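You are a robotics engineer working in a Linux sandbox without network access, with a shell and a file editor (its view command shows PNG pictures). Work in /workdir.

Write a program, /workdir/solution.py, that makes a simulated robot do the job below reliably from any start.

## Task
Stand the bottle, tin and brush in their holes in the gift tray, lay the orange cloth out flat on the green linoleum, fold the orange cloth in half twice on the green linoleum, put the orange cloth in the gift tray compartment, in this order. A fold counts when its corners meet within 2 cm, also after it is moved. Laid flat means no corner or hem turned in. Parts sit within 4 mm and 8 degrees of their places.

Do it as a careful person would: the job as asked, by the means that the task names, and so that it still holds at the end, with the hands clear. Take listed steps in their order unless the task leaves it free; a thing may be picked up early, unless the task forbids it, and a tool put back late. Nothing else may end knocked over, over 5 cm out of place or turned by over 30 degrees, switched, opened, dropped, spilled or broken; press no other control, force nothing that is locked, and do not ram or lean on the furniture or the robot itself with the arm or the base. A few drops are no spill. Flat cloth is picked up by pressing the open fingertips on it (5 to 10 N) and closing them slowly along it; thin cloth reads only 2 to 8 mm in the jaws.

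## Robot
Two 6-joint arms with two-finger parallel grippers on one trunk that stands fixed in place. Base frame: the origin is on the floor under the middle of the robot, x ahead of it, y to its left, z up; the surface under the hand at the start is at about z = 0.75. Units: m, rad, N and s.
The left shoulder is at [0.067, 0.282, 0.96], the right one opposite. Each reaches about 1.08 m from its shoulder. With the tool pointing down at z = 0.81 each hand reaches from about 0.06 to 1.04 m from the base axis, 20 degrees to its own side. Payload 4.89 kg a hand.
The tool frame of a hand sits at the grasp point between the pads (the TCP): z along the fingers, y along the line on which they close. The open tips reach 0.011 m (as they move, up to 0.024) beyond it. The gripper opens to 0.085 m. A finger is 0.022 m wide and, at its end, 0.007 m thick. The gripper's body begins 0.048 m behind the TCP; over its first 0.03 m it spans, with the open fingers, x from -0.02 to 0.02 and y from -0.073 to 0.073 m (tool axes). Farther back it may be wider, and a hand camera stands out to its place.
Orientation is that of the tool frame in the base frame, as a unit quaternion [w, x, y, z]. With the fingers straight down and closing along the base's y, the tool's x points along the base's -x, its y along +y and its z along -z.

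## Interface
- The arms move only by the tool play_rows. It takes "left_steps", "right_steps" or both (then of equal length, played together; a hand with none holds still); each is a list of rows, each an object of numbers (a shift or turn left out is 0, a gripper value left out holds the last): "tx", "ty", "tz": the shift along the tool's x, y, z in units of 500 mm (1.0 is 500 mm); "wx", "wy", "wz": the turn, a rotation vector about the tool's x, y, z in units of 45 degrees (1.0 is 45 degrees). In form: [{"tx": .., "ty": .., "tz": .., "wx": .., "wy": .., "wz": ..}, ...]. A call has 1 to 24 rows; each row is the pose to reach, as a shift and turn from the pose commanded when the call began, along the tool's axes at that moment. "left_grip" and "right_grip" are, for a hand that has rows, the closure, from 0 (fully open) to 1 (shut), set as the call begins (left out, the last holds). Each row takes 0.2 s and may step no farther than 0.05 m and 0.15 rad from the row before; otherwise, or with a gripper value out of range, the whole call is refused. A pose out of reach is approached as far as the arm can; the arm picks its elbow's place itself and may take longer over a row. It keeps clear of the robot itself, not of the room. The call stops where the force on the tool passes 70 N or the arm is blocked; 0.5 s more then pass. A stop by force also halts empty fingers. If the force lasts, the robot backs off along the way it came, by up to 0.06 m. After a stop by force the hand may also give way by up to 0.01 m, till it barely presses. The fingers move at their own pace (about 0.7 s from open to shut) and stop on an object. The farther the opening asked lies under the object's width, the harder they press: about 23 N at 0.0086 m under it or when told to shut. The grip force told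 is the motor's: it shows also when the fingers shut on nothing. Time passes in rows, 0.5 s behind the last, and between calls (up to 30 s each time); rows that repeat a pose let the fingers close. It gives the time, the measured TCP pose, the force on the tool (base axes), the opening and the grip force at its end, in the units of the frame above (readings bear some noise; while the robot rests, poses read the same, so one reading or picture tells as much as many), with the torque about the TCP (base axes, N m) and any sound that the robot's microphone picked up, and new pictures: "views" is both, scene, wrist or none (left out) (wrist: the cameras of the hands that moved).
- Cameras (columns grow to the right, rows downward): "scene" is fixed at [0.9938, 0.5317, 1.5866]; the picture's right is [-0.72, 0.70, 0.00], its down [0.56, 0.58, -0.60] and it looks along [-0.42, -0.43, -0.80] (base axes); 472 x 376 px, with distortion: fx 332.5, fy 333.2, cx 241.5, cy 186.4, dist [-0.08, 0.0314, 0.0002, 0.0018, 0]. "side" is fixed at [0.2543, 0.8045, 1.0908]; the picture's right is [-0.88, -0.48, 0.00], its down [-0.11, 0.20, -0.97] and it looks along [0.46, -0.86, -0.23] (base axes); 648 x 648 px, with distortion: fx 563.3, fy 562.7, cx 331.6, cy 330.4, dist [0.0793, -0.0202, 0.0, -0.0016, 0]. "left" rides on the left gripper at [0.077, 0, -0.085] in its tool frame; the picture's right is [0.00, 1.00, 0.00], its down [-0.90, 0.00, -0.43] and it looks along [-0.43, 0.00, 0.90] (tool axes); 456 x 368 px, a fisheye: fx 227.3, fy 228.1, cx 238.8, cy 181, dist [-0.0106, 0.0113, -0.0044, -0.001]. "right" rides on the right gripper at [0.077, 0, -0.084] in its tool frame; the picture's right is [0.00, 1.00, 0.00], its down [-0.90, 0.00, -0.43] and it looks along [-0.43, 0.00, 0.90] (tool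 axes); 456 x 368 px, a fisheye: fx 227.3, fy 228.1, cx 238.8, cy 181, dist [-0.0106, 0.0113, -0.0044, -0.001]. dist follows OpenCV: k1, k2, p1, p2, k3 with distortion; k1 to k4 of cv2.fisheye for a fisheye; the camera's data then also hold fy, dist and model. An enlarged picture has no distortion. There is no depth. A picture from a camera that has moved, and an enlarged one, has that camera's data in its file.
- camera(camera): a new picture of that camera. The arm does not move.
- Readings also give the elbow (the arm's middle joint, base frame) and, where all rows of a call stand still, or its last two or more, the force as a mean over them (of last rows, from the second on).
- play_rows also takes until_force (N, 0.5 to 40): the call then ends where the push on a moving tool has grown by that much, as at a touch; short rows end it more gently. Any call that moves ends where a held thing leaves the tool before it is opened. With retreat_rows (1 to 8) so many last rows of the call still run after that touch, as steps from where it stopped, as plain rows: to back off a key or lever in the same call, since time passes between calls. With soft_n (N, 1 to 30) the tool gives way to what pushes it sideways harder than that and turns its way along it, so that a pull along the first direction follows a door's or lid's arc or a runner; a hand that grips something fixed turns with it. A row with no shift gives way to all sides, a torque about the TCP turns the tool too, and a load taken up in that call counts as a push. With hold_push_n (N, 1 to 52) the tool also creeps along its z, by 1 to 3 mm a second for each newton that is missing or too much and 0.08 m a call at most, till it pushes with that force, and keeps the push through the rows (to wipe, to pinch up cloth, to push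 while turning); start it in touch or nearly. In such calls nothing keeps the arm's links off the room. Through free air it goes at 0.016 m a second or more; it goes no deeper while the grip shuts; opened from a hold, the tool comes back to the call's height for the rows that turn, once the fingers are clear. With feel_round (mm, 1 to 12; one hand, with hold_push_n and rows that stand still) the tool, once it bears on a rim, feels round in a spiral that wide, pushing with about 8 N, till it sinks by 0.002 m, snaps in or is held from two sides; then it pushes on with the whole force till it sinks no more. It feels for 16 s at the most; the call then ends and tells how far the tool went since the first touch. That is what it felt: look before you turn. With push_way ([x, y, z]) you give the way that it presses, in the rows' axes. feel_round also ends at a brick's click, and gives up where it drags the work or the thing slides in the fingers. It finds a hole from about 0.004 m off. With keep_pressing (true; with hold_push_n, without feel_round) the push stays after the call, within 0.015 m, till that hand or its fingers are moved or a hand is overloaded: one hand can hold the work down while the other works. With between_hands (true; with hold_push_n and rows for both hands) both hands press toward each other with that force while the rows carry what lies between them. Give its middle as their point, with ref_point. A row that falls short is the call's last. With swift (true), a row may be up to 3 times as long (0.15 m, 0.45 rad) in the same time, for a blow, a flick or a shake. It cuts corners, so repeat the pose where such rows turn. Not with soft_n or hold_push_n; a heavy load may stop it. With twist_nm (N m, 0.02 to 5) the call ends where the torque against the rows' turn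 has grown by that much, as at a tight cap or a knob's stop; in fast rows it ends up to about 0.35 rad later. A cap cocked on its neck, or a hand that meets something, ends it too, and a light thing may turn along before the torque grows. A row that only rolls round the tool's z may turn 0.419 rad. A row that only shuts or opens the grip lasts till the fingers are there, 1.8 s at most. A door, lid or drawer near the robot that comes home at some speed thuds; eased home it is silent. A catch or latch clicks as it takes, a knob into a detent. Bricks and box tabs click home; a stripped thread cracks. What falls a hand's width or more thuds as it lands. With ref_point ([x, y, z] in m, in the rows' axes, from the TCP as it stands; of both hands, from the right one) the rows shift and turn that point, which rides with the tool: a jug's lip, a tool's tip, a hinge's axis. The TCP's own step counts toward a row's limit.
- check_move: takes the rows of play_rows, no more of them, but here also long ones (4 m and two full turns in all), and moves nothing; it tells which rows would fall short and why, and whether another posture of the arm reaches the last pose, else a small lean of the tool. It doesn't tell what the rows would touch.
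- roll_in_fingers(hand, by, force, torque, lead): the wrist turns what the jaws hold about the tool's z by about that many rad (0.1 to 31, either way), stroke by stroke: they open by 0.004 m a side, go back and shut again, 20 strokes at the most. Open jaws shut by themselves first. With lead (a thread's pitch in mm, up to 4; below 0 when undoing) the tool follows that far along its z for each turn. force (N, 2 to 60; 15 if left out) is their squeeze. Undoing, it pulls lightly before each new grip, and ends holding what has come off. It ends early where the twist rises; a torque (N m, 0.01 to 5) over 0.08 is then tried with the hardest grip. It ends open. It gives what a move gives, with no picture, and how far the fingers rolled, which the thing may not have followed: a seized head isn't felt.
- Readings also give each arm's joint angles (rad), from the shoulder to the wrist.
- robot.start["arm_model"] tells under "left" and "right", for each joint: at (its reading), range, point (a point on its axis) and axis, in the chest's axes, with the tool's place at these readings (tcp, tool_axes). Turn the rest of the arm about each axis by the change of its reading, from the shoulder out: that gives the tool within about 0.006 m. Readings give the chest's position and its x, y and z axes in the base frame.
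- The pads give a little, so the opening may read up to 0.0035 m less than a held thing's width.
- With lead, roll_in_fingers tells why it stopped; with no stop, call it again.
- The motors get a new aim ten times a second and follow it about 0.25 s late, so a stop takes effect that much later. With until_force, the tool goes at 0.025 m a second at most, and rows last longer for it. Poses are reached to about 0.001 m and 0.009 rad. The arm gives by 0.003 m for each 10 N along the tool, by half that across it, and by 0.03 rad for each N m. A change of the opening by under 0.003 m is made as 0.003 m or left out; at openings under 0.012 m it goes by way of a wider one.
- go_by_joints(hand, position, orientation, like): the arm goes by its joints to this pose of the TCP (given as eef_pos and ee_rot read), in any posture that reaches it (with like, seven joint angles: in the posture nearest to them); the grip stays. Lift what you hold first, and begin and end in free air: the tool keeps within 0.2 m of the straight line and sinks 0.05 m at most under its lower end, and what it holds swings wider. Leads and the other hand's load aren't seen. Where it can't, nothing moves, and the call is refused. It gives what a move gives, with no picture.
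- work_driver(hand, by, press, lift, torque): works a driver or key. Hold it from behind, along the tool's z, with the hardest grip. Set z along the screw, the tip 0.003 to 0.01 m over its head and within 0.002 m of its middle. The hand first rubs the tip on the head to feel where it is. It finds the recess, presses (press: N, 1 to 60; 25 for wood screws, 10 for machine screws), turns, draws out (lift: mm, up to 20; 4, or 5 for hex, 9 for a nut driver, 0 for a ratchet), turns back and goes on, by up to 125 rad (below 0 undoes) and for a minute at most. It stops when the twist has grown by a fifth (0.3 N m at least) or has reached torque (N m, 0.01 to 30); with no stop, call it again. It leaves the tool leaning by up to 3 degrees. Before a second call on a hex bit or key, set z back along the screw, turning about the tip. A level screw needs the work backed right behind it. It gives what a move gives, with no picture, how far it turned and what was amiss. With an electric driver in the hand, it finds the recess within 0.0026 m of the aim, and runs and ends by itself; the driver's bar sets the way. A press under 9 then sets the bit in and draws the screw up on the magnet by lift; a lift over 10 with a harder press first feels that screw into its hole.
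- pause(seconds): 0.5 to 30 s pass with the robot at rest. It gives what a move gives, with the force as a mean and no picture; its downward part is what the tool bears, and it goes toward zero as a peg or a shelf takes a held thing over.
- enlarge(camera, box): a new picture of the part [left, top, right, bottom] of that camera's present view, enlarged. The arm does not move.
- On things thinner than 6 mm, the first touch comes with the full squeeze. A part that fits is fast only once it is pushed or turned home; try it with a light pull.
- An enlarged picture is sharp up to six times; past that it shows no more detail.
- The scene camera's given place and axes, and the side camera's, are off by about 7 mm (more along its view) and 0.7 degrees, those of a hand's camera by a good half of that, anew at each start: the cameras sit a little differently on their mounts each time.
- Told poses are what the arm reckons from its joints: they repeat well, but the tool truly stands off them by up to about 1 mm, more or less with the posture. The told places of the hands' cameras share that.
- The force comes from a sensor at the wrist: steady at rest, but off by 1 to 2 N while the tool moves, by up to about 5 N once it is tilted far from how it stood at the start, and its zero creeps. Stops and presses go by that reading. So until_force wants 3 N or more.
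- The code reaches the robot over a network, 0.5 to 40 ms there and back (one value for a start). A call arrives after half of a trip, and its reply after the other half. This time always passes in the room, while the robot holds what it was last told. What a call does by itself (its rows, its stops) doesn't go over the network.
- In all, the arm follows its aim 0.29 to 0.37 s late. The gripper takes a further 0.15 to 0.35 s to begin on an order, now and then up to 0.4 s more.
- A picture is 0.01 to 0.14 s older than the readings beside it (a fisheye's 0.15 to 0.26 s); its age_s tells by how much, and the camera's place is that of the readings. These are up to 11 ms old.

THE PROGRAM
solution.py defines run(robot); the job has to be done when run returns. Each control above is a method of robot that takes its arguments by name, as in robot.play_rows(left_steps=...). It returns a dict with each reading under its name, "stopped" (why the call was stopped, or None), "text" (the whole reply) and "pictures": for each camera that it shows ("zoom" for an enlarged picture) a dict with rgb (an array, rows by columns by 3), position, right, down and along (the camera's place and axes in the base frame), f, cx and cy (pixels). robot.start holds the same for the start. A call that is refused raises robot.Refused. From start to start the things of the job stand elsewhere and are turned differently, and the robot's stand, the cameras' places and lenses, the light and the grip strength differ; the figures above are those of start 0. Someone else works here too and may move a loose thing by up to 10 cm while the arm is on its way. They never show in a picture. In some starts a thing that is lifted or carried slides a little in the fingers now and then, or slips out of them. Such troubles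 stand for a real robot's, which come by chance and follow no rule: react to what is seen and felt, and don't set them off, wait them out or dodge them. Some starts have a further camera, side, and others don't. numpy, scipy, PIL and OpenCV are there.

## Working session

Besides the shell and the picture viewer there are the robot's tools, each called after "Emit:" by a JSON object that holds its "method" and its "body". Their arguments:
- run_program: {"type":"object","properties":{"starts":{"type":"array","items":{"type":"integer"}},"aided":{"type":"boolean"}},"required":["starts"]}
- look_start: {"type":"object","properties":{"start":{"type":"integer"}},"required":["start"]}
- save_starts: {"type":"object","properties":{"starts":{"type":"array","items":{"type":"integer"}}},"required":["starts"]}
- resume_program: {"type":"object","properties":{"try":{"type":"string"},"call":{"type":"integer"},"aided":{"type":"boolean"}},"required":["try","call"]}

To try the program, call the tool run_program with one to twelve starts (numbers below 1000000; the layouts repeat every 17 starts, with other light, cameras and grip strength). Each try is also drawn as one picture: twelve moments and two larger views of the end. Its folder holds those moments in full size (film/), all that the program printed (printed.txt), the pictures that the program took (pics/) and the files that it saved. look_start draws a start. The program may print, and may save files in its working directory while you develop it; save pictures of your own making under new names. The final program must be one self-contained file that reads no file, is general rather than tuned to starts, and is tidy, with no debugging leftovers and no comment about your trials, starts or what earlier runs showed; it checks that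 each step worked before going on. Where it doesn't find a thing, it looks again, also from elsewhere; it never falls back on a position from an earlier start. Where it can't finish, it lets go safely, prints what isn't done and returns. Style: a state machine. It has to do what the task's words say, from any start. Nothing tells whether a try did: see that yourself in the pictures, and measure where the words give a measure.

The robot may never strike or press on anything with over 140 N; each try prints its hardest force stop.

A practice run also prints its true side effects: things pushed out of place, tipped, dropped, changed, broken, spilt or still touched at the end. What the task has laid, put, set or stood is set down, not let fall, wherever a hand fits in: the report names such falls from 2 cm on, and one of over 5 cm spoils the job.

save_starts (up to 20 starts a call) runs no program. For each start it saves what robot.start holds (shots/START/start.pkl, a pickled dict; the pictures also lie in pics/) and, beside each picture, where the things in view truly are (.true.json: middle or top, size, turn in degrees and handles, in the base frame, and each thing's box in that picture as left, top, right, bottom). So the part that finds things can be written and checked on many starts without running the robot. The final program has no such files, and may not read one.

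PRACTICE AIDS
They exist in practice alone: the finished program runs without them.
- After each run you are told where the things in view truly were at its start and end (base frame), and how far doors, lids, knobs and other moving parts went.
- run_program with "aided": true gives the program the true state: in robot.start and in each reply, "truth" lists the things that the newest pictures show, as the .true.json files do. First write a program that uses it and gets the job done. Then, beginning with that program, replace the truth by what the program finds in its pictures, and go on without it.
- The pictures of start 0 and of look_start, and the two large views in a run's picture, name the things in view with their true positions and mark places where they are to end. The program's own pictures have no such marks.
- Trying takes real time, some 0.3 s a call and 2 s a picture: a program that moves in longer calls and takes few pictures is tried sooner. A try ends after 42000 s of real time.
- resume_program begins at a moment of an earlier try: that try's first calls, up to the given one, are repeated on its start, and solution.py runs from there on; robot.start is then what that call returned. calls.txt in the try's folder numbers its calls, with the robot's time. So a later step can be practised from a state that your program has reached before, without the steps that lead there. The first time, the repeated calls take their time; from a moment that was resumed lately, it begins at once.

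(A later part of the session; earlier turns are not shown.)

```bash
cd /workdir/dev; cat parts.py
```

```text
# ---------------------------------------------------------------- the tray and its parts

# Height, depth of the hole, height of the finger tips in the grasp, and the grasps: (turn against the thing, width).
PARTS = {
    "bottle": dict(height=0.089, depth=0.022, tips=0.030, grasps=[(0, 0.035)]),
    "tin": dict(height=0.03, depth=0.012, tips=0.016, grasps=[(0, 0.05)]),
    "brush": dict(height=0.04, depth=0.018, tips=0.024, grasps=[(0, 0.028), (np.pi / 2, 0.06)]),
}
TRAY_FLOOR = TABLE + 0.005
HOVER = 0.014

Grasp = namedtuple("Grasp", "name turn width pitch")


class Tray:
    """Stands the parts in the gift tray and slides it about, all with the right hand."""

    def __init__(self, bench):
        self.bench, self.arms, self.eyes, self.things = bench, bench.arms, bench.eyes, bench.things
        self.filled = []
        self.grasp = self.load = None
        self.shifted = np.zeros(2)

    def seat(self, name, tray=None):
        tray = tray or self.things["tray"]
        return Pose(tray.world(HOLES[name][0]), tray.yaw, TRAY_TOP - PARTS[name]["depth"])

    def _note(self, tray):
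        self.things.update({name: self.seat(name, tray) for name in self.filled}, tray=tray)

    def sight(self, pic):
        """Takes the tray's pose anew from a picture, if it is still about where it was."""
        skins = [skin(name, self.things[name]) for name in self.filled]
        if self.grasp:
            skins.append(placed(self.load, self.arms.pos("right"), self.arms.rot("right")))
        pose, score = fit_edges("tray", hidden(pic, skins), self.things["tray"], (0.008, 0.004, 0.002))
        if score > 0.42:
            self._note(pose)
        return score > 0.42

    def find(self):
        if "tray" not in self.things or not self.sight(self.eyes.wide("right")):
            self.bench.seek("tray")
            self._note(self.things["tray"])

    # ---- parts

    def _level(self, name, xy):
        """The level on which a part at this place stands."""
        local = self.things["tray"].local(xy)
        if norm(local - HOLES[name][0]) < 0.005:
            return self.seat(name).base
        if outside(local, COMPARTMENT[1], COMPARTMENT[0]) < 0:
            return TRAY_FLOOR
        return TRAY_TOP if outside(local, TRAY_HALF) < 0 else TABLE

    def _measure(self, name, yaw=0.0):
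        """Looks straight down on a part for its exact pose."""
        for _ in range(5):
            if name not in self.things:
                self.bench.seek(name)
            guess, top = self.things[name], PARTS[name]["height"]
            guess.base = self._level(name, guess.xy)
            self.bench.travel(FULL_OPENING, right=self.bench.overhead("right", guess.xy, guess.base + top + 0.18, yaw))
            pic = self.eyes.close("right", guess.xy, 0.055, guess.base + top)
            if self.bench.spot(name, [pic], guess.xy, 0.025, guess.base):
                self.things[name], score = fit_edges(name, pic, self.things[name], (0.003, 0.0015))
                if score > 0.42 and self._level(name, self.things[name].xy) == guess.base:
                    return
            elif not self.bench.spot(name, [self.eyes.wide("right")], guess.xy, 0.15):
                self.bench.seek(name)
        raise Trouble(f"the {name} does not show clearly")

    @staticmethod
    def _hold(grasp, pose, yaw):
        """The tool's pose in a grasp of the part."""
        rot = tool(yaw, grasp.pitch)
        pad = at(pose.xy, pose.base + PARTS[grasp.name]["tips"] + 0.007 + 0.009 * abs(grasp.pitch))
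        return pad - rot[:, 2] * (tip_reach(grasp.width) - 0.007), rot

    def _best_yaw(self, grasp, pose, spare, things):
        yaws = np.arange(-1.8, 1.81, 0.3)
        if grasp.name == "brush":
            yaws = [y for y in wrap(pose.yaw + grasp.turn + np.array([0, np.pi])) if abs(y) < 2.2]

        def worth(yaw):
            pos, rot = self._hold(grasp, pose, yaw)
            reach = self.arms.spare_reach("right", pos + UP * 0.05, rot)
            return min(self.bench.room("right", pos, rot, grasp.width + spare, things), 2 * reach) - 0.001 * abs(yaw)

        return max((worth(yaw), yaw) for yaw in yaws)

    def _plan(self, name):
        """The roomiest grasp for taking a part and setting it in, and the tool's yaw at the part."""
        pose, plans = self.things[name], []
        around = self.bench.others(name, *["tray"] * (pose.base != TABLE))
        for pitch in (0, 0.15, -0.15, 0.3, 0.45):
            for rank, (turn, width) in enumerate(PARTS[name]["grasps"]):
                grasp = Grasp(name, turn, width, pitch)
                take = self._best_yaw(grasp, pose, 0.024, around)
                give = self._best_yaw(grasp, self.seat(name), 0.012, self.bench.others(name, "tray"))
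                plans.append((min(take[0], give[0]) - 0.02 * abs(pitch) - 0.004 * rank, grasp, take[1]))
            if max(plans)[0] > 0.011:
                break
        return max(plans)[1:]

    def take(self, name):
        arms, part = self.arms, PARTS[name]
        if name not in self.things:
            self.bench.seek(name)
        self._measure(name, np.clip(self._plan(name)[1], -1.5, 1.5))
        grasp, yaw = self._plan(name)
        pose = self.things[name]
        pos, rot = self._hold(grasp, pose, yaw)
        above = pos + UP * (part["height"] - part["tips"] + 0.015)
        self.bench.travel(min(grasp.width + 0.024, FULL_OPENING), right=(above, rot))
        still, score = locate(name, [self.eyes.wide("right")], pose.xy, 0.025, pose.base, 0.001)
        if score < 0.28 or norm(still.xy - pose.xy) > (0.022 if name == "brush" else 0.007):
            raise Trouble(f"the {name} has been moved")
        self.bench.move(dict(right=(pos, rot)), step=0.02, until_force=6)
        arms.grip(["right"], grasp.width - 0.012)
        if abs(arms.opening("right") - grasp.width) > 0.005:
            raise Trouble(f"the {name} is not in the fingers")
        balls = skin(name, pose)
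        self.grasp, self.load = grasp, np.c_[(balls[:, :3] - arms.pos("right")) @ arms.rot("right"), balls[:, 3]]

    def _carry(self, pos, rot):
        self.bench.move(*self.bench.route("right", pos, rot, load=self.load, ignore=[self.grasp.name]), step=0.025)

    def set_in(self):
        """Carries the part in the fingers to its hole and lowers it in."""
        grasp, name = self.grasp, self.grasp.name
        for _ in range(3):
            before = self.things["tray"]
            yaw = self._best_yaw(grasp, self.seat(name), 0.012, self.bench.others(name, "tray"))[1]
            pos, rot = self._hold(grasp, self.seat(name), yaw)
            self._carry(pos + UP * (PARTS[name]["depth"] + HOVER), rot)
            if not self.sight(self.eyes.wide("right")):
                break
            if norm(self.things["tray"].xy - before.xy) < 0.01:
                self.sight(self.eyes.close("right", self.seat(name).xy, 0.09, TRAY_TOP))
                yaw += (self.things["tray"].yaw - before.yaw) * (name == "brush")
                return self._sink(name, *self._hold(grasp, self.seat(name), yaw))
        raise Trouble("the tray is no longer where it was")

    def _sink(self, name, pos, rot):
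        arms, depth = self.arms, PARTS[name]["depth"]
        self.bench.move(dict(right=(pos + UP * (depth + HOVER), rot)), step=0.02)
        arms.go(dict(right=(pos - UP * 0.01, rot)), step=0.004, until_force=4)
        touch = arms.pos("right")[2]
        if touch > pos[2] + 0.7 * depth:
            arms.grip(["right"], None, 3, hold_push_n=9, feel_round=5, push_way=[float(v) for v in rot.T @ -UP])
            if arms.pos("right")[2] > max(pos[2] + 0.7 * depth, touch - 0.005):
                raise Trouble(f"the {name} does not go into its hole")
        self._leave(self.seat(name))

    def _leave(self, pose):
        """Opens the fingers on the part, which now has this pose, and lifts them clear of it."""
        name, width, self.grasp = self.grasp.name, self.grasp.width, None
        self.arms.grip(["right"], width + 0.012)
        self.things[name] = pose
        self.bench.lift_off(["right"], PARTS[name]["height"] - PARTS[name]["tips"] + 0.02)

    def let_go(self):
        """Puts a part that is still in the fingers down in the nearest free place on the table."""
        arms, grasp = self.arms, self.grasp
        if not grasp:
            return
        here = placed(self.load, arms.pos("right"), arms.rot("right"))[:, :2].mean(0)
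        if arms.opening("right") < grasp.width - 0.006:
            self.things[grasp.name], self.grasp = Pose(here), None
            return
        yaw, things = yaw_of(arms.rot("right")), self.bench.others(grasp.name)
        self.bench.lift_off(["right"], max(0, self._hold(grasp, Pose(here, 0, TRAY_TOP + HOVER), yaw)[0][2] - arms.pos("right")[2]))
        if self.bench.spot("tray", [self.eyes.wide("right")], things["tray"].xy, 0.14):
            self._note(self.things["tray"])
            things = self.bench.others(grasp.name)

        def worth(pose):
            room = min(self.bench.room("right", *self._hold(grasp, pose, yaw), grasp.width + 0.024, things),
                       clearance(skin(grasp.name, pose), things) - 0.01, pose.xy[0] - self.bench.lino[0] + LINO - 0.02)
            return room - 0.02 * norm(pose.xy - here)

        pose = max((Pose(here + shift, yaw - grasp.turn) for shift in lattice([(-0.16, 0.16)] * 2, 0.02)), key=worth)
        pos, rot = self._hold(grasp, pose, yaw)
        self._carry(at(pos, arms.pos("right")[2]), rot)
        arms.go(dict(right=(pos - UP * 0.005, rot)), step=0.005, until_force=4)
        self._leave(pose)

    def stands(self, name):
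        """Looks whether the part stands in its hole."""
        self._measure(name, np.clip(yaw_of(self.arms.rot("right")), -1.5, 1.5))
        pose = self.things[name]
        self.filled = [other for other in self.filled if other != name] + [name]
        self.find()
        seat = self.seat(name)
        if norm(pose.xy - seat.xy) > 0.004 or name == "brush" and abs(wrap(pose.yaw - seat.yaw, np.pi)) > 0.12:
            self.filled.remove(name)
            self.things[name] = pose
        return name in self.filled

    # ---- sliding the tray

    def solids(self, tray):
        """The tray at a pose, and the parts that stand in it."""
        return dict({name: self.seat(name, tray) for name in self.filled}, tray=tray)

    def lack_of_reach(self, tray, middles):
        return max(0, 0.012 - min(self.arms.spare_reach("right", at(tray.world(m), 0.85), tool()) for m in middles))

    def free_shift(self, fault):
        """The shortest free slide after which the tray's pose has no fault; failing that, the one with the least."""
        tray, things = self.things["tray"], self.bench.others("tray", *self.filled)
        rim_balls = skin("tray", tray)[::2]
        need = min(0.015, clearance(rim_balls, things) - 0.002)
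        best = (fault(tray), np.zeros(2))
        for angle in np.radians(range(0, 360, 10)):
            for length in np.arange(0.01, 0.26, 0.01):
                shift = way(angle) * length
                balls = rim_balls + (*shift, 0, 0)
                if 0.05 * length > best[0] or clearance(balls, things) < need or balls[:, 0].min() < self.bench.lino[0] - LINO:
                    break
                best = min(best, (fault(Pose(tray.xy + shift, tray.yaw)) + 0.05 * length, shift), key=lambda option: option[0])
        return best[1]

    def slide(self, shift):
        """Takes the tray by a wall of its compartment and slides it over the table."""
        arms, tray, opening = self.arms, self.things["tray"], 0.034
        points, normals = rim(np.add(COMPARTMENT[1], 0.003), COMPARTMENT[0], 0.02)
        options = []
        for point, normal in zip(points, normals):
            if normal[1] >= 0 and abs(across(normal) @ (point - COMPARTMENT[0])) < 0.07:
                for pitch in (0, 0.25, -0.25):
                    rot, xy = tool(wrap(heading(normal @ tray.axes) - np.pi / 2, np.pi), pitch), tray.world(point)
                    pos = at(xy, TABLE + 0.016) - rot[:, 2] * tip_reach(0)
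                    room = min(self.bench.room("right", pos + UP * 0.04, rot, opening, {}),
                               self.bench.room("right", pos, rot, opening, self.bench.others("tray")),
                               self.bench.room("right", pos + at(shift, 0), rot, opening, self.bench.others("tray", *self.filled)))
                    lever = abs(across(unit(shift)) @ (xy - tray.xy))
                    options.append((room - 0.1 * lever - 0.01 * abs(pitch), len(options), point, rot))
        point, rot = max(options)[2:]
        wall = lambda z: (at(self.things["tray"].world(point), z) - rot[:, 2] * tip_reach(0), rot)
        self.bench.travel(FULL_OPENING, right=self.bench.overhead("right", tray.xy, 1.05, np.clip(yaw_of(rot), -1.5, 1.5)),
                          left=self.bench.parked("left"))
        self.find()
        self.bench.travel(opening, right=wall(TRAY_TOP + 0.05))
        if not self.sight(self.eyes.wide("right")) or norm(self.things["tray"].xy - tray.xy) > 0.012:
            raise Trouble("the tray is no longer where it was")
        tray = self.things["tray"]
        self.bench.move(dict(right=wall(TRAY_TOP + 0.008)))
        self.bench.move(dict(right=wall(TABLE + 0.016)), step=0.01, until_force=8)
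        arms.grip(["right"], 0)
        if not 0.002 < arms.opening("right") < 0.011:
            raise Trouble("the tray's wall is not in the fingers")
        start = arms.pos("right")
        arms.go(dict(right=(start + at(shift, 0), None)), step=0.014)
        went = (arms.pos("right") - start)[:2]
        self._note(Pose(tray.xy + went, tray.yaw))
        self.shifted += went
        arms.grip(["right"], 0.026)
        self.bench.lift_off(["right"], 0.08)
        self.find()
        self.shifted += self.things["tray"].xy - tray.xy - went
```

```bash
cd /workdir/dev; cat clothvis.py cloth.py lay.py
```

```text
# ---------------------------------------------------------------- seeing the cloth

Hold = namedtuple("Hold", "xy inward flaw")


def fit_line(points):
    middle = points.mean(0)
    direction = np.linalg.svd(points - middle, full_matrices=False)[2][0]
    return middle, direction * np.sign(direction @ (points[-1] - points[0]))


def cloth_mask(plan, pic, lino):
    """The largest orange patch of a plan."""
    red, yellow, bright = np.moveaxis(plan.redraw(tints(pic["rgb"])) - pic["lino"], -1, 0)
    warmth, on_lino = red + yellow, outside(plan.xy, (LINO, LINO), lino) < -0.004
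    green = ndimage.maximum_filter(warmth < 0.25, int(0.008 / plan.cell) + 1) & on_lino
    warm = (warmth > np.where(green, 0.62, 0.88)) & (yellow > 0.15) & plan.seen
    labels, count = ndimage.label(ndimage.binary_opening(warm))
    orange = ndimage.sum((red > 0.62) & (yellow > 0.45) & (bright > -0.35), labels, np.arange(count + 1))
    orange[0] = 0
    disc = cv2.getStructuringElement(cv2.MORPH_ELLIPSE, (2 * int(0.006 / plan.cell) + 1,) * 2)
    mask = cv2.morphologyEx((labels == np.argmax(orange)).astype(np.uint8), cv2.MORPH_CLOSE, disc)
    return ndimage.binary_fill_holes(mask) & (orange.max() * plan.cell ** 2 > 0.002)


class Corner:
    """A place where the cloth's outline turns sharply; its hems are the two ways along the outline."""

    def __init__(self, sheet, index):
        self.index, runs = index, [sheet.straight_run(index, sense) for sense in (1, -1)]
        (a, u), (b, v) = [fit_line(sheet.stretch(index, sense * 3, sense * min(run, 34))) for sense, run in zip((1, -1), runs)]
        tip = a + u * np.linalg.lstsq(np.c_[u, -v], b - a, rcond=None)[0][0]
        self.blunt = float(np.linalg.norm(sheet.line - tip, axis=1).min())
        self.xy = tip if self.blunt < 0.004 else sheet.line[index]
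        self.hems, self.inward, self.run = (u, v), unit(u + v), min(runs) / 1000
        self.angle = float(np.arccos(np.clip(u @ v, -1, 1)))
        patch = self.xy + lattice([(0.003, 0.03)] * 2, 0.002) @ np.array([u, v])
        self.shading = float(np.std(sheet.plan.sample(sheet.bright, patch)))
        self.flaw = (abs(self.angle - np.pi / 2) / 0.25 + max(0, self.blunt - 0.002) / 0.0015
                     + self.shading / 0.08 + max(0, 0.05 - self.run) / 0.02)


class Sheet:
    """The cloth as a picture shows it: its outline in steps of a millimetre, with the cloth on its left, and the
    quadrangle nearest to that, with its sides, what is cut off its corners and how far the outline bulges from it."""

    def __init__(self, pic, centre, half, lino, z=TABLE + 0.002):
        self.plan = plan = Plan(pic, centre, half, z)
        self.mask = cloth_mask(plan, pic, lino)
        self.area = float(self.mask.sum()) * plan.cell ** 2
        if not self.area:
            raise NotSeen("the cloth is not in the picture")
        self.bright = plan.redraw(tints(pic["rgb"], 1.5)[..., 2])
        border = max(cv2.findContours(self.mask.astype(np.uint8), cv2.RETR_EXTERNAL, cv2.CHAIN_APPROX_NONE)[0], key=len)
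        line = ndimage.gaussian_filter1d(plan.place(border[:, 0]), 1.0, axis=0, mode="wrap")
        if np.sum(line[:, 0] * np.roll(line[:, 1], -1) - line[:, 1] * np.roll(line[:, 0], -1)) < 0:
            line = line[::-1]
        line = np.vstack([line, line[:1]])
        run = np.r_[0, np.cumsum(np.linalg.norm(np.diff(line, axis=0), axis=1))]
        self.line = np.stack([np.interp(np.arange(0, run[-1], 0.001), run, line[:, k]) for k in (0, 1)], -1)
        self.middle = plan.xy[self.mask].mean(0)
        self.hidden = plan.sample(ndimage.minimum_filter(plan.seen, 9, mode="constant"), self.line) < 0.5
        ahead, behind = np.roll(self.line, -12, 0) - self.line, self.line - np.roll(self.line, 12, 0)
        turn = np.arctan2(behind[:, 0] * ahead[:, 1] - behind[:, 1] * ahead[:, 0], np.sum(ahead * behind, 1))
        sharp = (turn > 0.6) & (turn == ndimage.maximum_filter1d(turn, 21, mode="wrap")) & ~self.hidden
        self.corners = [Corner(self, int(i)) for i in np.flatnonzero(sharp)]
        self.quad = self._quad()
        sides = np.roll(self.quad, -1, 0) - self.quad
        self.sides = np.linalg.norm(sides, axis=1)
        self.cuts = np.array([np.linalg.norm(self.line - xy, axis=1).min() for xy in self.quad])
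        self.bulge = np.abs(np.min([(self.line - xy) @ across(unit(side)) for xy, side in zip(self.quad, sides)], 0)).max()

    def stretch(self, index, first, last):
        """A piece of the outline, counted from index."""
        return self.line[(index + np.arange(first, last, np.sign(last - first))) % len(self.line)]

    def straight_run(self, index, sense):
        """For how many millimetres from index on the outline stays near a straight chord."""
        best = 8
        for count in range(12, min(300, len(self.line) // 2), 4):
            part = self.stretch(index, 3 * sense, count * sense)
            if np.abs((part - part[0]) @ across(unit(part[-1] - part[0]))).max() > 0.002 + count * 2.7e-5:
                break
            best = count
        return best

    def _quad(self):
        """Where the sides of a four-sided outline would meet, against the clock from the near right corner."""
        box = cv2.boxPoints(cv2.minAreaRect(self.line.astype(np.float32) * 1000)) / 1000
        box = box[np.argsort([heading(p - box.mean(0)) for p in box])]
        corners = []
        for k, point in enumerate(box):
            ways, offsets = [unit(box[(k + sense) % 4] - point) for sense in (1, -1)], []
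            for u, v in (ways, ways[::-1]):
                along, deep = (self.line - point) @ u, (self.line - point) @ v
                near = deep[(0.018 < along) & (along < 0.07) & (deep < 0.04)]
                offsets.append(v * (np.median(near) if len(near) else 0.04))
            corners.append(point + sum(offsets))
        return np.array(corners)

    def is_open(self):
        """Whether the cloth lies as a square, though a corner or hem may be turned in."""
        return self.area > 0.84 * CLOTH ** 2 and self.sides.min() > CLOTH - 0.04 and self.sides.max() < CLOTH + 0.012

    def is_flat(self):
        return (self.is_open() and self.area > 0.94 * CLOTH ** 2 and self.sides.min() > CLOTH - 0.014
                and self.cuts.max() < 0.007 and self.bulge < 0.009 and not self.hidden.any())

    def is_folded(self, length, width):
        """Whether the outline is that of a rectangle whose layers cover one another."""
        sides = np.sort(self.sides)
        fits = lambda two, size: size - 0.018 < two[0] and two[1] < size + 0.009
        return fits(sides[:2], width) and fits(sides[2:], length) and self.area > 0.86 * length * width

    def holds(self):
        """Places at which to take hold: the corners and, as a last choice, other outermost points of the outline."""
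        holds = [Hold(c.xy, c.inward, min(c.flaw, 5)) for c in self.corners]
        hull = cv2.convexHull(self.line.astype(np.float32) * 1000)
        for index in range(0, len(self.line), 25):
            xy, along = fit_line(self.stretch(index, -14, 15))
            outermost = cv2.pointPolygonTest(hull, tuple(xy * 1000), True) < 6
            if outermost and not self.hidden[index] and all(norm(xy - hold.xy) > 0.02 for hold in holds):
                holds.append(Hold(self.line[index], across(along), 7))
        return holds

    def hems(self):
        """Hems that lie out between two clean corners, the best first; of each the corner to the left comes first."""
        hems = []
        for left in self.corners:
            for right in self.corners:
                span = left.xy - right.xy
                facing = min(max(u @ unit(span) for u in right.hems), max(-u @ unit(span) for u in left.hems))
                doubt = max(left.flaw, right.flaw) + (CLOTH - norm(span)) / 0.02
                if CLOTH - 0.05 < norm(span) < CLOTH + 0.015 and span[1] > 0 and facing > 0.9 and doubt < 4:
                    hems.append((doubt - 5 * (left.xy + right.xy)[0], len(hems), left, right))
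        return [hem[2:] for hem in sorted(hems)]


# ---------------------------------------------------------------- handling the cloth

CLOTH_PLACE = (-0.033, 0.038)
TIPS = tip_reach(0)


def by_tips(tips, rot):
    """The tool's pose with its shut finger tips at this point."""
    return tips - rot[:, 2] * TIPS, rot


class Cloth:
    """Finds the cloth, slides it, takes hold of it and lets it go."""

    def __init__(self, bench):
        self.bench, self.arms, self.eyes = bench, bench.arms, bench.eyes
        self.seen_at = None
        self.holding = []

    @property
    def place(self):
        return self.bench.on_lino(*CLOTH_PLACE)

    def idle(self, *busy):
        return {h: self.bench.parked(h) for h in HANDS if h not in busy and h not in self.holding}

    def view(self, hand, xy, half, z=TABLE + 0.002):
        """Looks down on a patch with one hand, with the other out of the way."""
        pos, home = at(xy, TABLE + 1.55 * half), unit(self.arms.links[hand]["base"][:2] - xy)
        while self.arms.spare_reach(hand, pos, tool()) < 0.012:
            pos[:2] += 0.01 * home
        while self.bench.room(hand, pos, tool(), FULL_OPENING, self.bench.things) < 0.015 and pos[2] < 1.15:
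            pos[2] += 0.02
        self.bench.travel(FULL_OPENING, **{hand: (pos, tool())}, **self.idle(hand))
        sheet = Sheet(self.eyes.close(hand, xy, half, z), xy, half, self.bench.lino, z)
        self.seen_at = sheet.middle
        return sheet

    def look(self):
        """Finds the cloth, wherever it lies, and gives a view of the whole of it."""
        places = [self.bench.on_lino(x, y) for x, y in ((0, 0.28), (0, 0), (0.05, -0.25), (0.15, 0.2))]
        for xy in [self.seen_at] * (self.seen_at is not None) + places:
            for half in (0.19, 0.19, 0.24):
                try:
                    sheet = self.view("left" if xy[1] > self.bench.lino[1] - 0.12 else "right", xy, half)
                except NotSeen:
                    break
                if not sheet.hidden.any() or half > 0.2:
                    return sheet
                xy = sheet.middle
        raise Trouble("the cloth is not to be seen")

    def press(self, hands, force):
        """Lets hands that hover just over the cloth sink until they bear on it."""
        free = {h: self.arms.force(h)[2] for h in hands}
        for _ in range(4):
            self.arms.grip(hands, None, 3, hold_push_n=force)
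            if all(self.arms.force(h)[2] - free[h] > 0.55 * force for h in hands):
                break

    def glide(self, start, end, turn=0.0, opening=0.06):
        """Presses on the cloth at start and slides it as a whole, turning it."""
        arms, z = self.arms, TABLE + tip_reach(opening)
        hand = max(HANDS, key=lambda h: min(arms.spare_reach(h, at(xy, z + 0.05), tool()) for xy in (start, end)))
        self.bench.travel(opening, **{hand: (at(start, z + 0.075), tool(-turn / 2))}, **self.idle(hand))
        self.bench.move({hand: (at(start, z + 0.025), None)}, {hand: (at(start, z + 0.007), None), "step": 0.009})
        self.press([hand], 6)
        arms.go({hand: (at(end, arms.pos(hand)[2]), tool(turn / 2))}, step=0.014, rest=1, hold_push_n=6)
        self.seen_at = self.seen_at + arms.pos(hand)[:2] - start
        self.bench.lift_off([hand], 0.07)

    def _stance(self, hand, xy, inward, opening, liked):
        """The pose with both finger tips on the table round xy, closing along inward."""
        options = []
        for yaw in wrap(heading(inward) + np.array([-0.5, 0.5]) * np.pi):
            for pitch in (0, 0.1, -0.1, 0.2, -0.2, 0.35, -0.35):
                rot = tool(yaw, pitch)
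                pos = at(xy, TABLE + 0.001 + 0.011 * abs(pitch)) - rot[:, 2] * tip_reach(opening)
                room = min(self.bench.room(hand, pos, rot, opening, self.bench.things),
                           2 * self.arms.spare_reach(hand, pos + UP * 0.04, rot), 0.008)
                options.append((room - 0.01 * abs(pitch) - 0.0002 * abs(yaw - liked) - (abs(yaw) > 2.3), len(options), pos, rot))
        if max(options)[0] < -0.002:
            raise Trouble("there is no room to pinch the cloth")
        return max(options)[2:]

    def nip(self, holds, depth, margin, liked=0.0):
        """At each hand's hold one finger presses the cloth down at this depth, while the other, from a margin
        outside, sweeps the edge up against it."""
        arms, hands, opening = self.arms, list(holds), depth + margin
        poses = {h: self._stance(h, hold.xy + hold.inward * (depth - opening / 2), hold.inward, opening, liked)
                 for h, hold in holds.items()}
        raised = lambda by, **step: dict({h: (pos + UP * by, rot) for h, (pos, rot) in poses.items()}, **step)
        self.bench.travel(opening, **raised(0.07), **self.idle(*hands))
        self.bench.move(raised(0.02), raised(0.004, step=0.008))
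        arms.grip(hands, None, 2, hold_push_n=7)
        for rest in np.linspace(opening, 0, int(opening / 0.02) + 2)[1:]:
            stop = {h: (arms.pos(h) + at(holds[h].inward, 0) * (opening - rest) / 2, None) for h in hands}
            arms.go(stop, rest=1, opening=rest, hold_push_n=7)
            opening = rest
        self.holding = self.holding + hands
        self.bench.lift_off(hands, 0.008)

    def empty_hands(self):
        return [h for h in self.holding if self.arms.opening(h) < 0.0006]

    def check_hold(self):
        if self.empty_hands():
            raise Trouble("the cloth is not in the fingers")

    def carry(self, *stops, step=0.035, **options):
        """Takes the finger tips through the stops."""
        self.bench.move(*[{h: by_tips(*leg) for h, leg in stop.items()} for stop in stops], step=step, **options)
        self.check_hold()

    def release(self, ways_out, rise=0.004):
        """Opens the fingers a little and draws them out sideways, so that what they held falls that way."""
        hands = list(ways_out)
        self.arms.grip(hands, 0.015)
        self.holding = []
        self.arms.go({h: (self.arms.pos(h) + at(out, rise), None) for h, out in ways_out.items()}, step=0.013)
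        self.bench.lift_off(hands, 0.08)

    def let_go(self):
        """Lays down on the linoleum whatever of the cloth a hand still holds."""
        arms, held = self.arms, [h for h in self.holding if h not in self.empty_hands()]
        for hand in self.empty_hands():
            arms.go({hand: (at(arms.pos(hand), max(arms.pos(hand)[2], TABLE + 0.14)), None)}, opening=0.03)
        self.holding = held
        if not held:
            return
        tips = np.mean([arms.tips(h) for h in held], 0)
        if tips[2] > TABLE + 0.04 or tips[0] < self.bench.lino[0] - LINO:
            self.bench.travel(**self.idle())
            trail = -AHEAD if len(held) > 1 else unit((-0.3, SIDE[held[0]]))
            length = min(tips[2] - TABLE, 0.3)
            path = [at(self.place - trail * 0.2 * length, max(tips[2], TABLE + 0.07)), at(self.place + trail * 0.45 * length, TABLE + 0.025)]
            rots = {h: leaned(tool(np.clip(yaw_of(arms.rot(h)), -1.5, 1.5)), (0, -SIDE[h]), 0.4) for h in held}
            spots = {h: at(arms.tips(h) - tips, 0) for h in held}
            arms.go({h: (arms.pos(h) + UP * (path[0][2] - tips[2]), None) for h in held},
                    *[{h: by_tips(point + spots[h], rots[h]) for h in held} for point in path], step=0.035)
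            self.seen_at = self.place
        self.holding = []
        arms.grip(held, 0.04)
        self.bench.lift_off(held, 0.1)


# ---------------------------------------------------------------- laying the cloth out

class Spreader:
    """Opens the cloth by hanging it from two places on its edge, and smooths it once it lies as a square."""
    HEAP = 0

    def __init__(self, cloth):
        self.cloth, self.bench, self.arms = cloth, cloth.bench, cloth.arms
        self.spent = []
        self.smoothed = False
        self.areas = []

    def lies_flat(self, sheet):
        return sheet.is_flat() and self._on_lino(sheet)

    def _on_lino(self, sheet):
        return outside(sheet.quad, (LINO, LINO), self.bench.lino).max() < -0.002

    def improve(self, sheet):
        """Makes one move that brings the cloth nearer to lying flat on the linoleum."""
        cloth, off = self.cloth, self.cloth.place - sheet.middle
        if sheet.is_flat() or sheet.is_open() and norm(off) > 0.05:
            cloth.glide(sheet.middle, cloth.place, wrap(-heading(sheet.quad[1] - sheet.quad[0]), np.pi / 2))
        elif norm(off - (0, 0.02)) > 0.09:
            ahead = (sheet.line - sheet.middle) @ unit(off)
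            lead = ahead[np.abs((sheet.line - sheet.middle) @ across(unit(off))) < 0.01].max(initial=0)
            start = sheet.middle + unit(off) * max(0, lead - 0.03) * (1 - self.HEAP)
            cloth.glide(start, start + off - (0, 0.03), opening=0.03)
            self.spent = []
        elif not sheet.is_open():
            self._open(sheet)
        elif not self.smoothed and sheet.area > 0.9 * CLOTH ** 2:
            self.smoothed = True
            self._smooth(sheet.quad)
        else:
            self._lay_by_hem(*[sheet.quad[k] + unit(sheet.quad[3 - k] - sheet.quad[k]) * 1.4 * max(0, sheet.cuts[k] - 0.008)
                               for k in (2, 1)])

    def _open(self, sheet):
        """Takes a crumpled cloth by the two likeliest ends of a hem."""
        self.areas.append(sheet.area)
        fresh = lambda hold: all(norm(hold.xy - xy) > 0.035 for xy in self.spent)
        hems = [hem for hem in sheet.hems() if any(map(fresh, hem))]
        pair = hems[0] if hems else self._rough_pair(sheet)
        stalled = len(self.areas) > 3 and max(self.areas[-3:]) < max(self.areas[:-3]) + 0.03 * CLOTH ** 2
        if stalled or not pair:
            self.areas = []
            return self._draw_out(min(sheet.holds(), key=lambda hold: hold.flaw + 3 * (not fresh(hold))))
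        left, right = pair
        skew = wrap(heading(left.xy - right.xy) - np.pi / 2)
        if abs(skew) > 0.9:
            beyond = (left.xy + right.xy) / 2 - sheet.middle
            self.areas.pop()
            self.spent = []
            self.cloth.glide(sheet.middle, self.cloth.place, -skew if beyond @ way(skew) > 0 else wrap(np.pi - skew))
        elif hems:
            self._lay_by_hem(left.xy, right.xy, (left, right))
        else:
            self._lay_roughly(left, right)

    def _rough_pair(self, sheet):
        """Two holds across the far side of a heap, with room for both hands."""
        holds, pairs = sheet.holds(), []
        doubt = lambda hold: 0.5 * hold.flaw - 20 * hold.xy[0] + 1.5 * sum(norm(hold.xy - xy) < 0.03 for xy in self.spent)
        for left in holds:
            for right in holds:
                span = left.xy - right.xy
                skew = abs(wrap(heading(span) - np.pi / 2))
                if 0.15 < norm(span) < CLOTH + 0.015 and skew < 0.9:
                    pairs.append((doubt(left) + doubt(right) + 3 * skew, len(pairs), left, right))
        return min(pairs)[2:] if pairs else None

    def _nip(self, holds, depth, margin, liked=0.0):
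        """Nips the cloth, deeper where that came to nothing before."""
        misses = max(sum(norm(hold.xy - xy) < 0.03 for xy in self.spent) for hold in holds.values())
        self.cloth.nip(holds, depth + 0.006 * min(misses, 2), margin, liked)
        self.spent += [holds[h].xy for h in self.cloth.empty_hands() if h in holds]
        self.cloth.check_hold()

    def _draw_out(self, hold):
        """Hangs the cloth from one place and lays it down at full length."""
        hand = max(HANDS, key=lambda h: self.arms.spare_reach(h, at(hold.xy, TABLE + 0.05), tool()) + 0.05 * SIDE[h])
        self._nip({hand: hold}, 0.036, 0.014)
        tips, top = self.arms.tips(hand), at(self.cloth.place - (0.02, 0.05 * SIDE[hand]), TABLE + 0.38)
        self.cloth.carry({hand: (tips + (top - tips) * (0.2, 0.2, 0.5), self.arms.rot(hand))},
                         {hand: (top, leaned(tool(), (0.6, -SIDE[hand]), 0.6))}, step=0.045, rest=2)
        self.cloth.let_go()
        self.spent = [self.arms.tips(hand)[:2]]

    def _lay_roughly(self, left, right):
        """Takes two holds one after the other, the first hand leaning out of the second one's way."""
        self._nip(dict(left=left), 0.036, 0.014)
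        self.cloth.carry(dict(left=(self.arms.tips("left") + UP * 0.006, leaned(self.arms.rot("left"), right.xy - left.xy, 0.7))))
        self._nip(dict(right=right), 0.036, 0.016)
        self._drape({h: leaned(tool(), (0, -SIDE[h]), 0.5) for h in HANDS}, 0.12)

    def _lay_by_hem(self, left, right, corners=None):
        """Takes the hem between two corners by its ends, square to it."""
        holds = {}
        for hand, xy, other, corner in zip(HANDS, (left, right), (right, left), corners or (None, None)):
            along = max(corner.hems, key=lambda u: u @ (other - xy)) if corner else unit(other - xy)
            inward = across(along) * np.sign(across(along) @ (corner.inward if corner else self.cloth.seen_at - xy))
            holds[hand] = Hold(xy + along * 0.013, inward, 0)
        self._nip(holds, 0.025, 0.009, -np.pi / 2)
        turn = wrap(np.pi / 2 - heading(left - right))
        rots = {h: tool(np.pi / 2 * np.sign(yaw_of(self.arms.rot(h)) + turn)) for h in HANDS}
        self._drape(rots, 0.05)

    def _drape(self, rots, slack):
        """Hangs the cloth from both hands, draws its top taut and lays it down toward the robot."""
        arms, cloth, length = self.arms, self.cloth, CLOTH - 0.025
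        rots = {h: leaned(rot, AHEAD, 0.75) for h, rot in rots.items()}
        abreast = lambda x, z, span, y=cloth.place[1]: {h: (np.array([x, y + SIDE[h] * span / 2, z]), rots[h]) for h in HANDS}
        far, near, top = cloth.place[0] + CLOTH / 2 + 0.035, cloth.place[0] - CLOTH / 2 + 0.025, TABLE + length + 0.025
        span = norm((arms.tips("left") - arms.tips("right"))[:2]) - 0.01
        while min(arms.spare_reach(h, *by_tips(*leg)) for width in (span, CLOTH) for h, leg in abreast(far, top, width).items()) < 0.006:
            far -= 0.005
        hang = abreast(far, top, span)
        cloth.carry({h: (arms.tips(h) + (hang[h][0] - arms.tips(h)) * (0.1, 0.1, 0.3), arms.rot(h)) for h in HANDS}, hang, rest=2)
        arms.go(dict(left=(arms.pos("left") + (0, slack, 0), None)), step=0.0035, until_force=3)
        cloth.check_hold()
        span, far = norm(arms.tips("left") - arms.tips("right")) - 0.005, far - 0.01
        cloth.carry(*[abreast(far + (near - far) * t - 0.025 * np.sin(np.pi * t), TABLE + length + (0.015 - length) * t, span)
                      for t in np.linspace(0, 1, 14)], step=0.045)
        self.spent = [arms.tips(h)[:2] + (-0.02, 0.015 * SIDE[h]) for h in HANDS]
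        cloth.release(dict.fromkeys(HANDS, -0.037 * AHEAD))
        cloth.seen_at, self.smoothed = cloth.place, False

    def _smooth(self, quad):
        """Strokes the corners outward, two opposite ones at a time, and stretches the cloth between them."""
        for ends in ((3, 1), (2, 0)):
            def tips(depth, z, **step):
                for hand, k in zip(HANDS, ends):
                    inward = unit(quad.mean(0) - quad[k])
                    step[hand] = (at(quad[k] + inward * depth, z + TIPS), tool(wrap(heading(inward) - np.pi / 2, np.pi)))
                return step

            self.bench.travel(0, **tips(0.055, TABLE + 0.06))
            self.bench.move(tips(0.055, TABLE + 0.02), tips(0.055, TABLE + 0.004, step=0.008), tips(0.014, TABLE + 0.004, step=0.011), rest=1)
            self.cloth.press(HANDS, 5)
            self.arms.go(tips(0.005, self.arms.tips("left")[2]), step=0.003, rest=1, hold_push_n=5)
            self.bench.lift_off(HANDS, 0.06)
```

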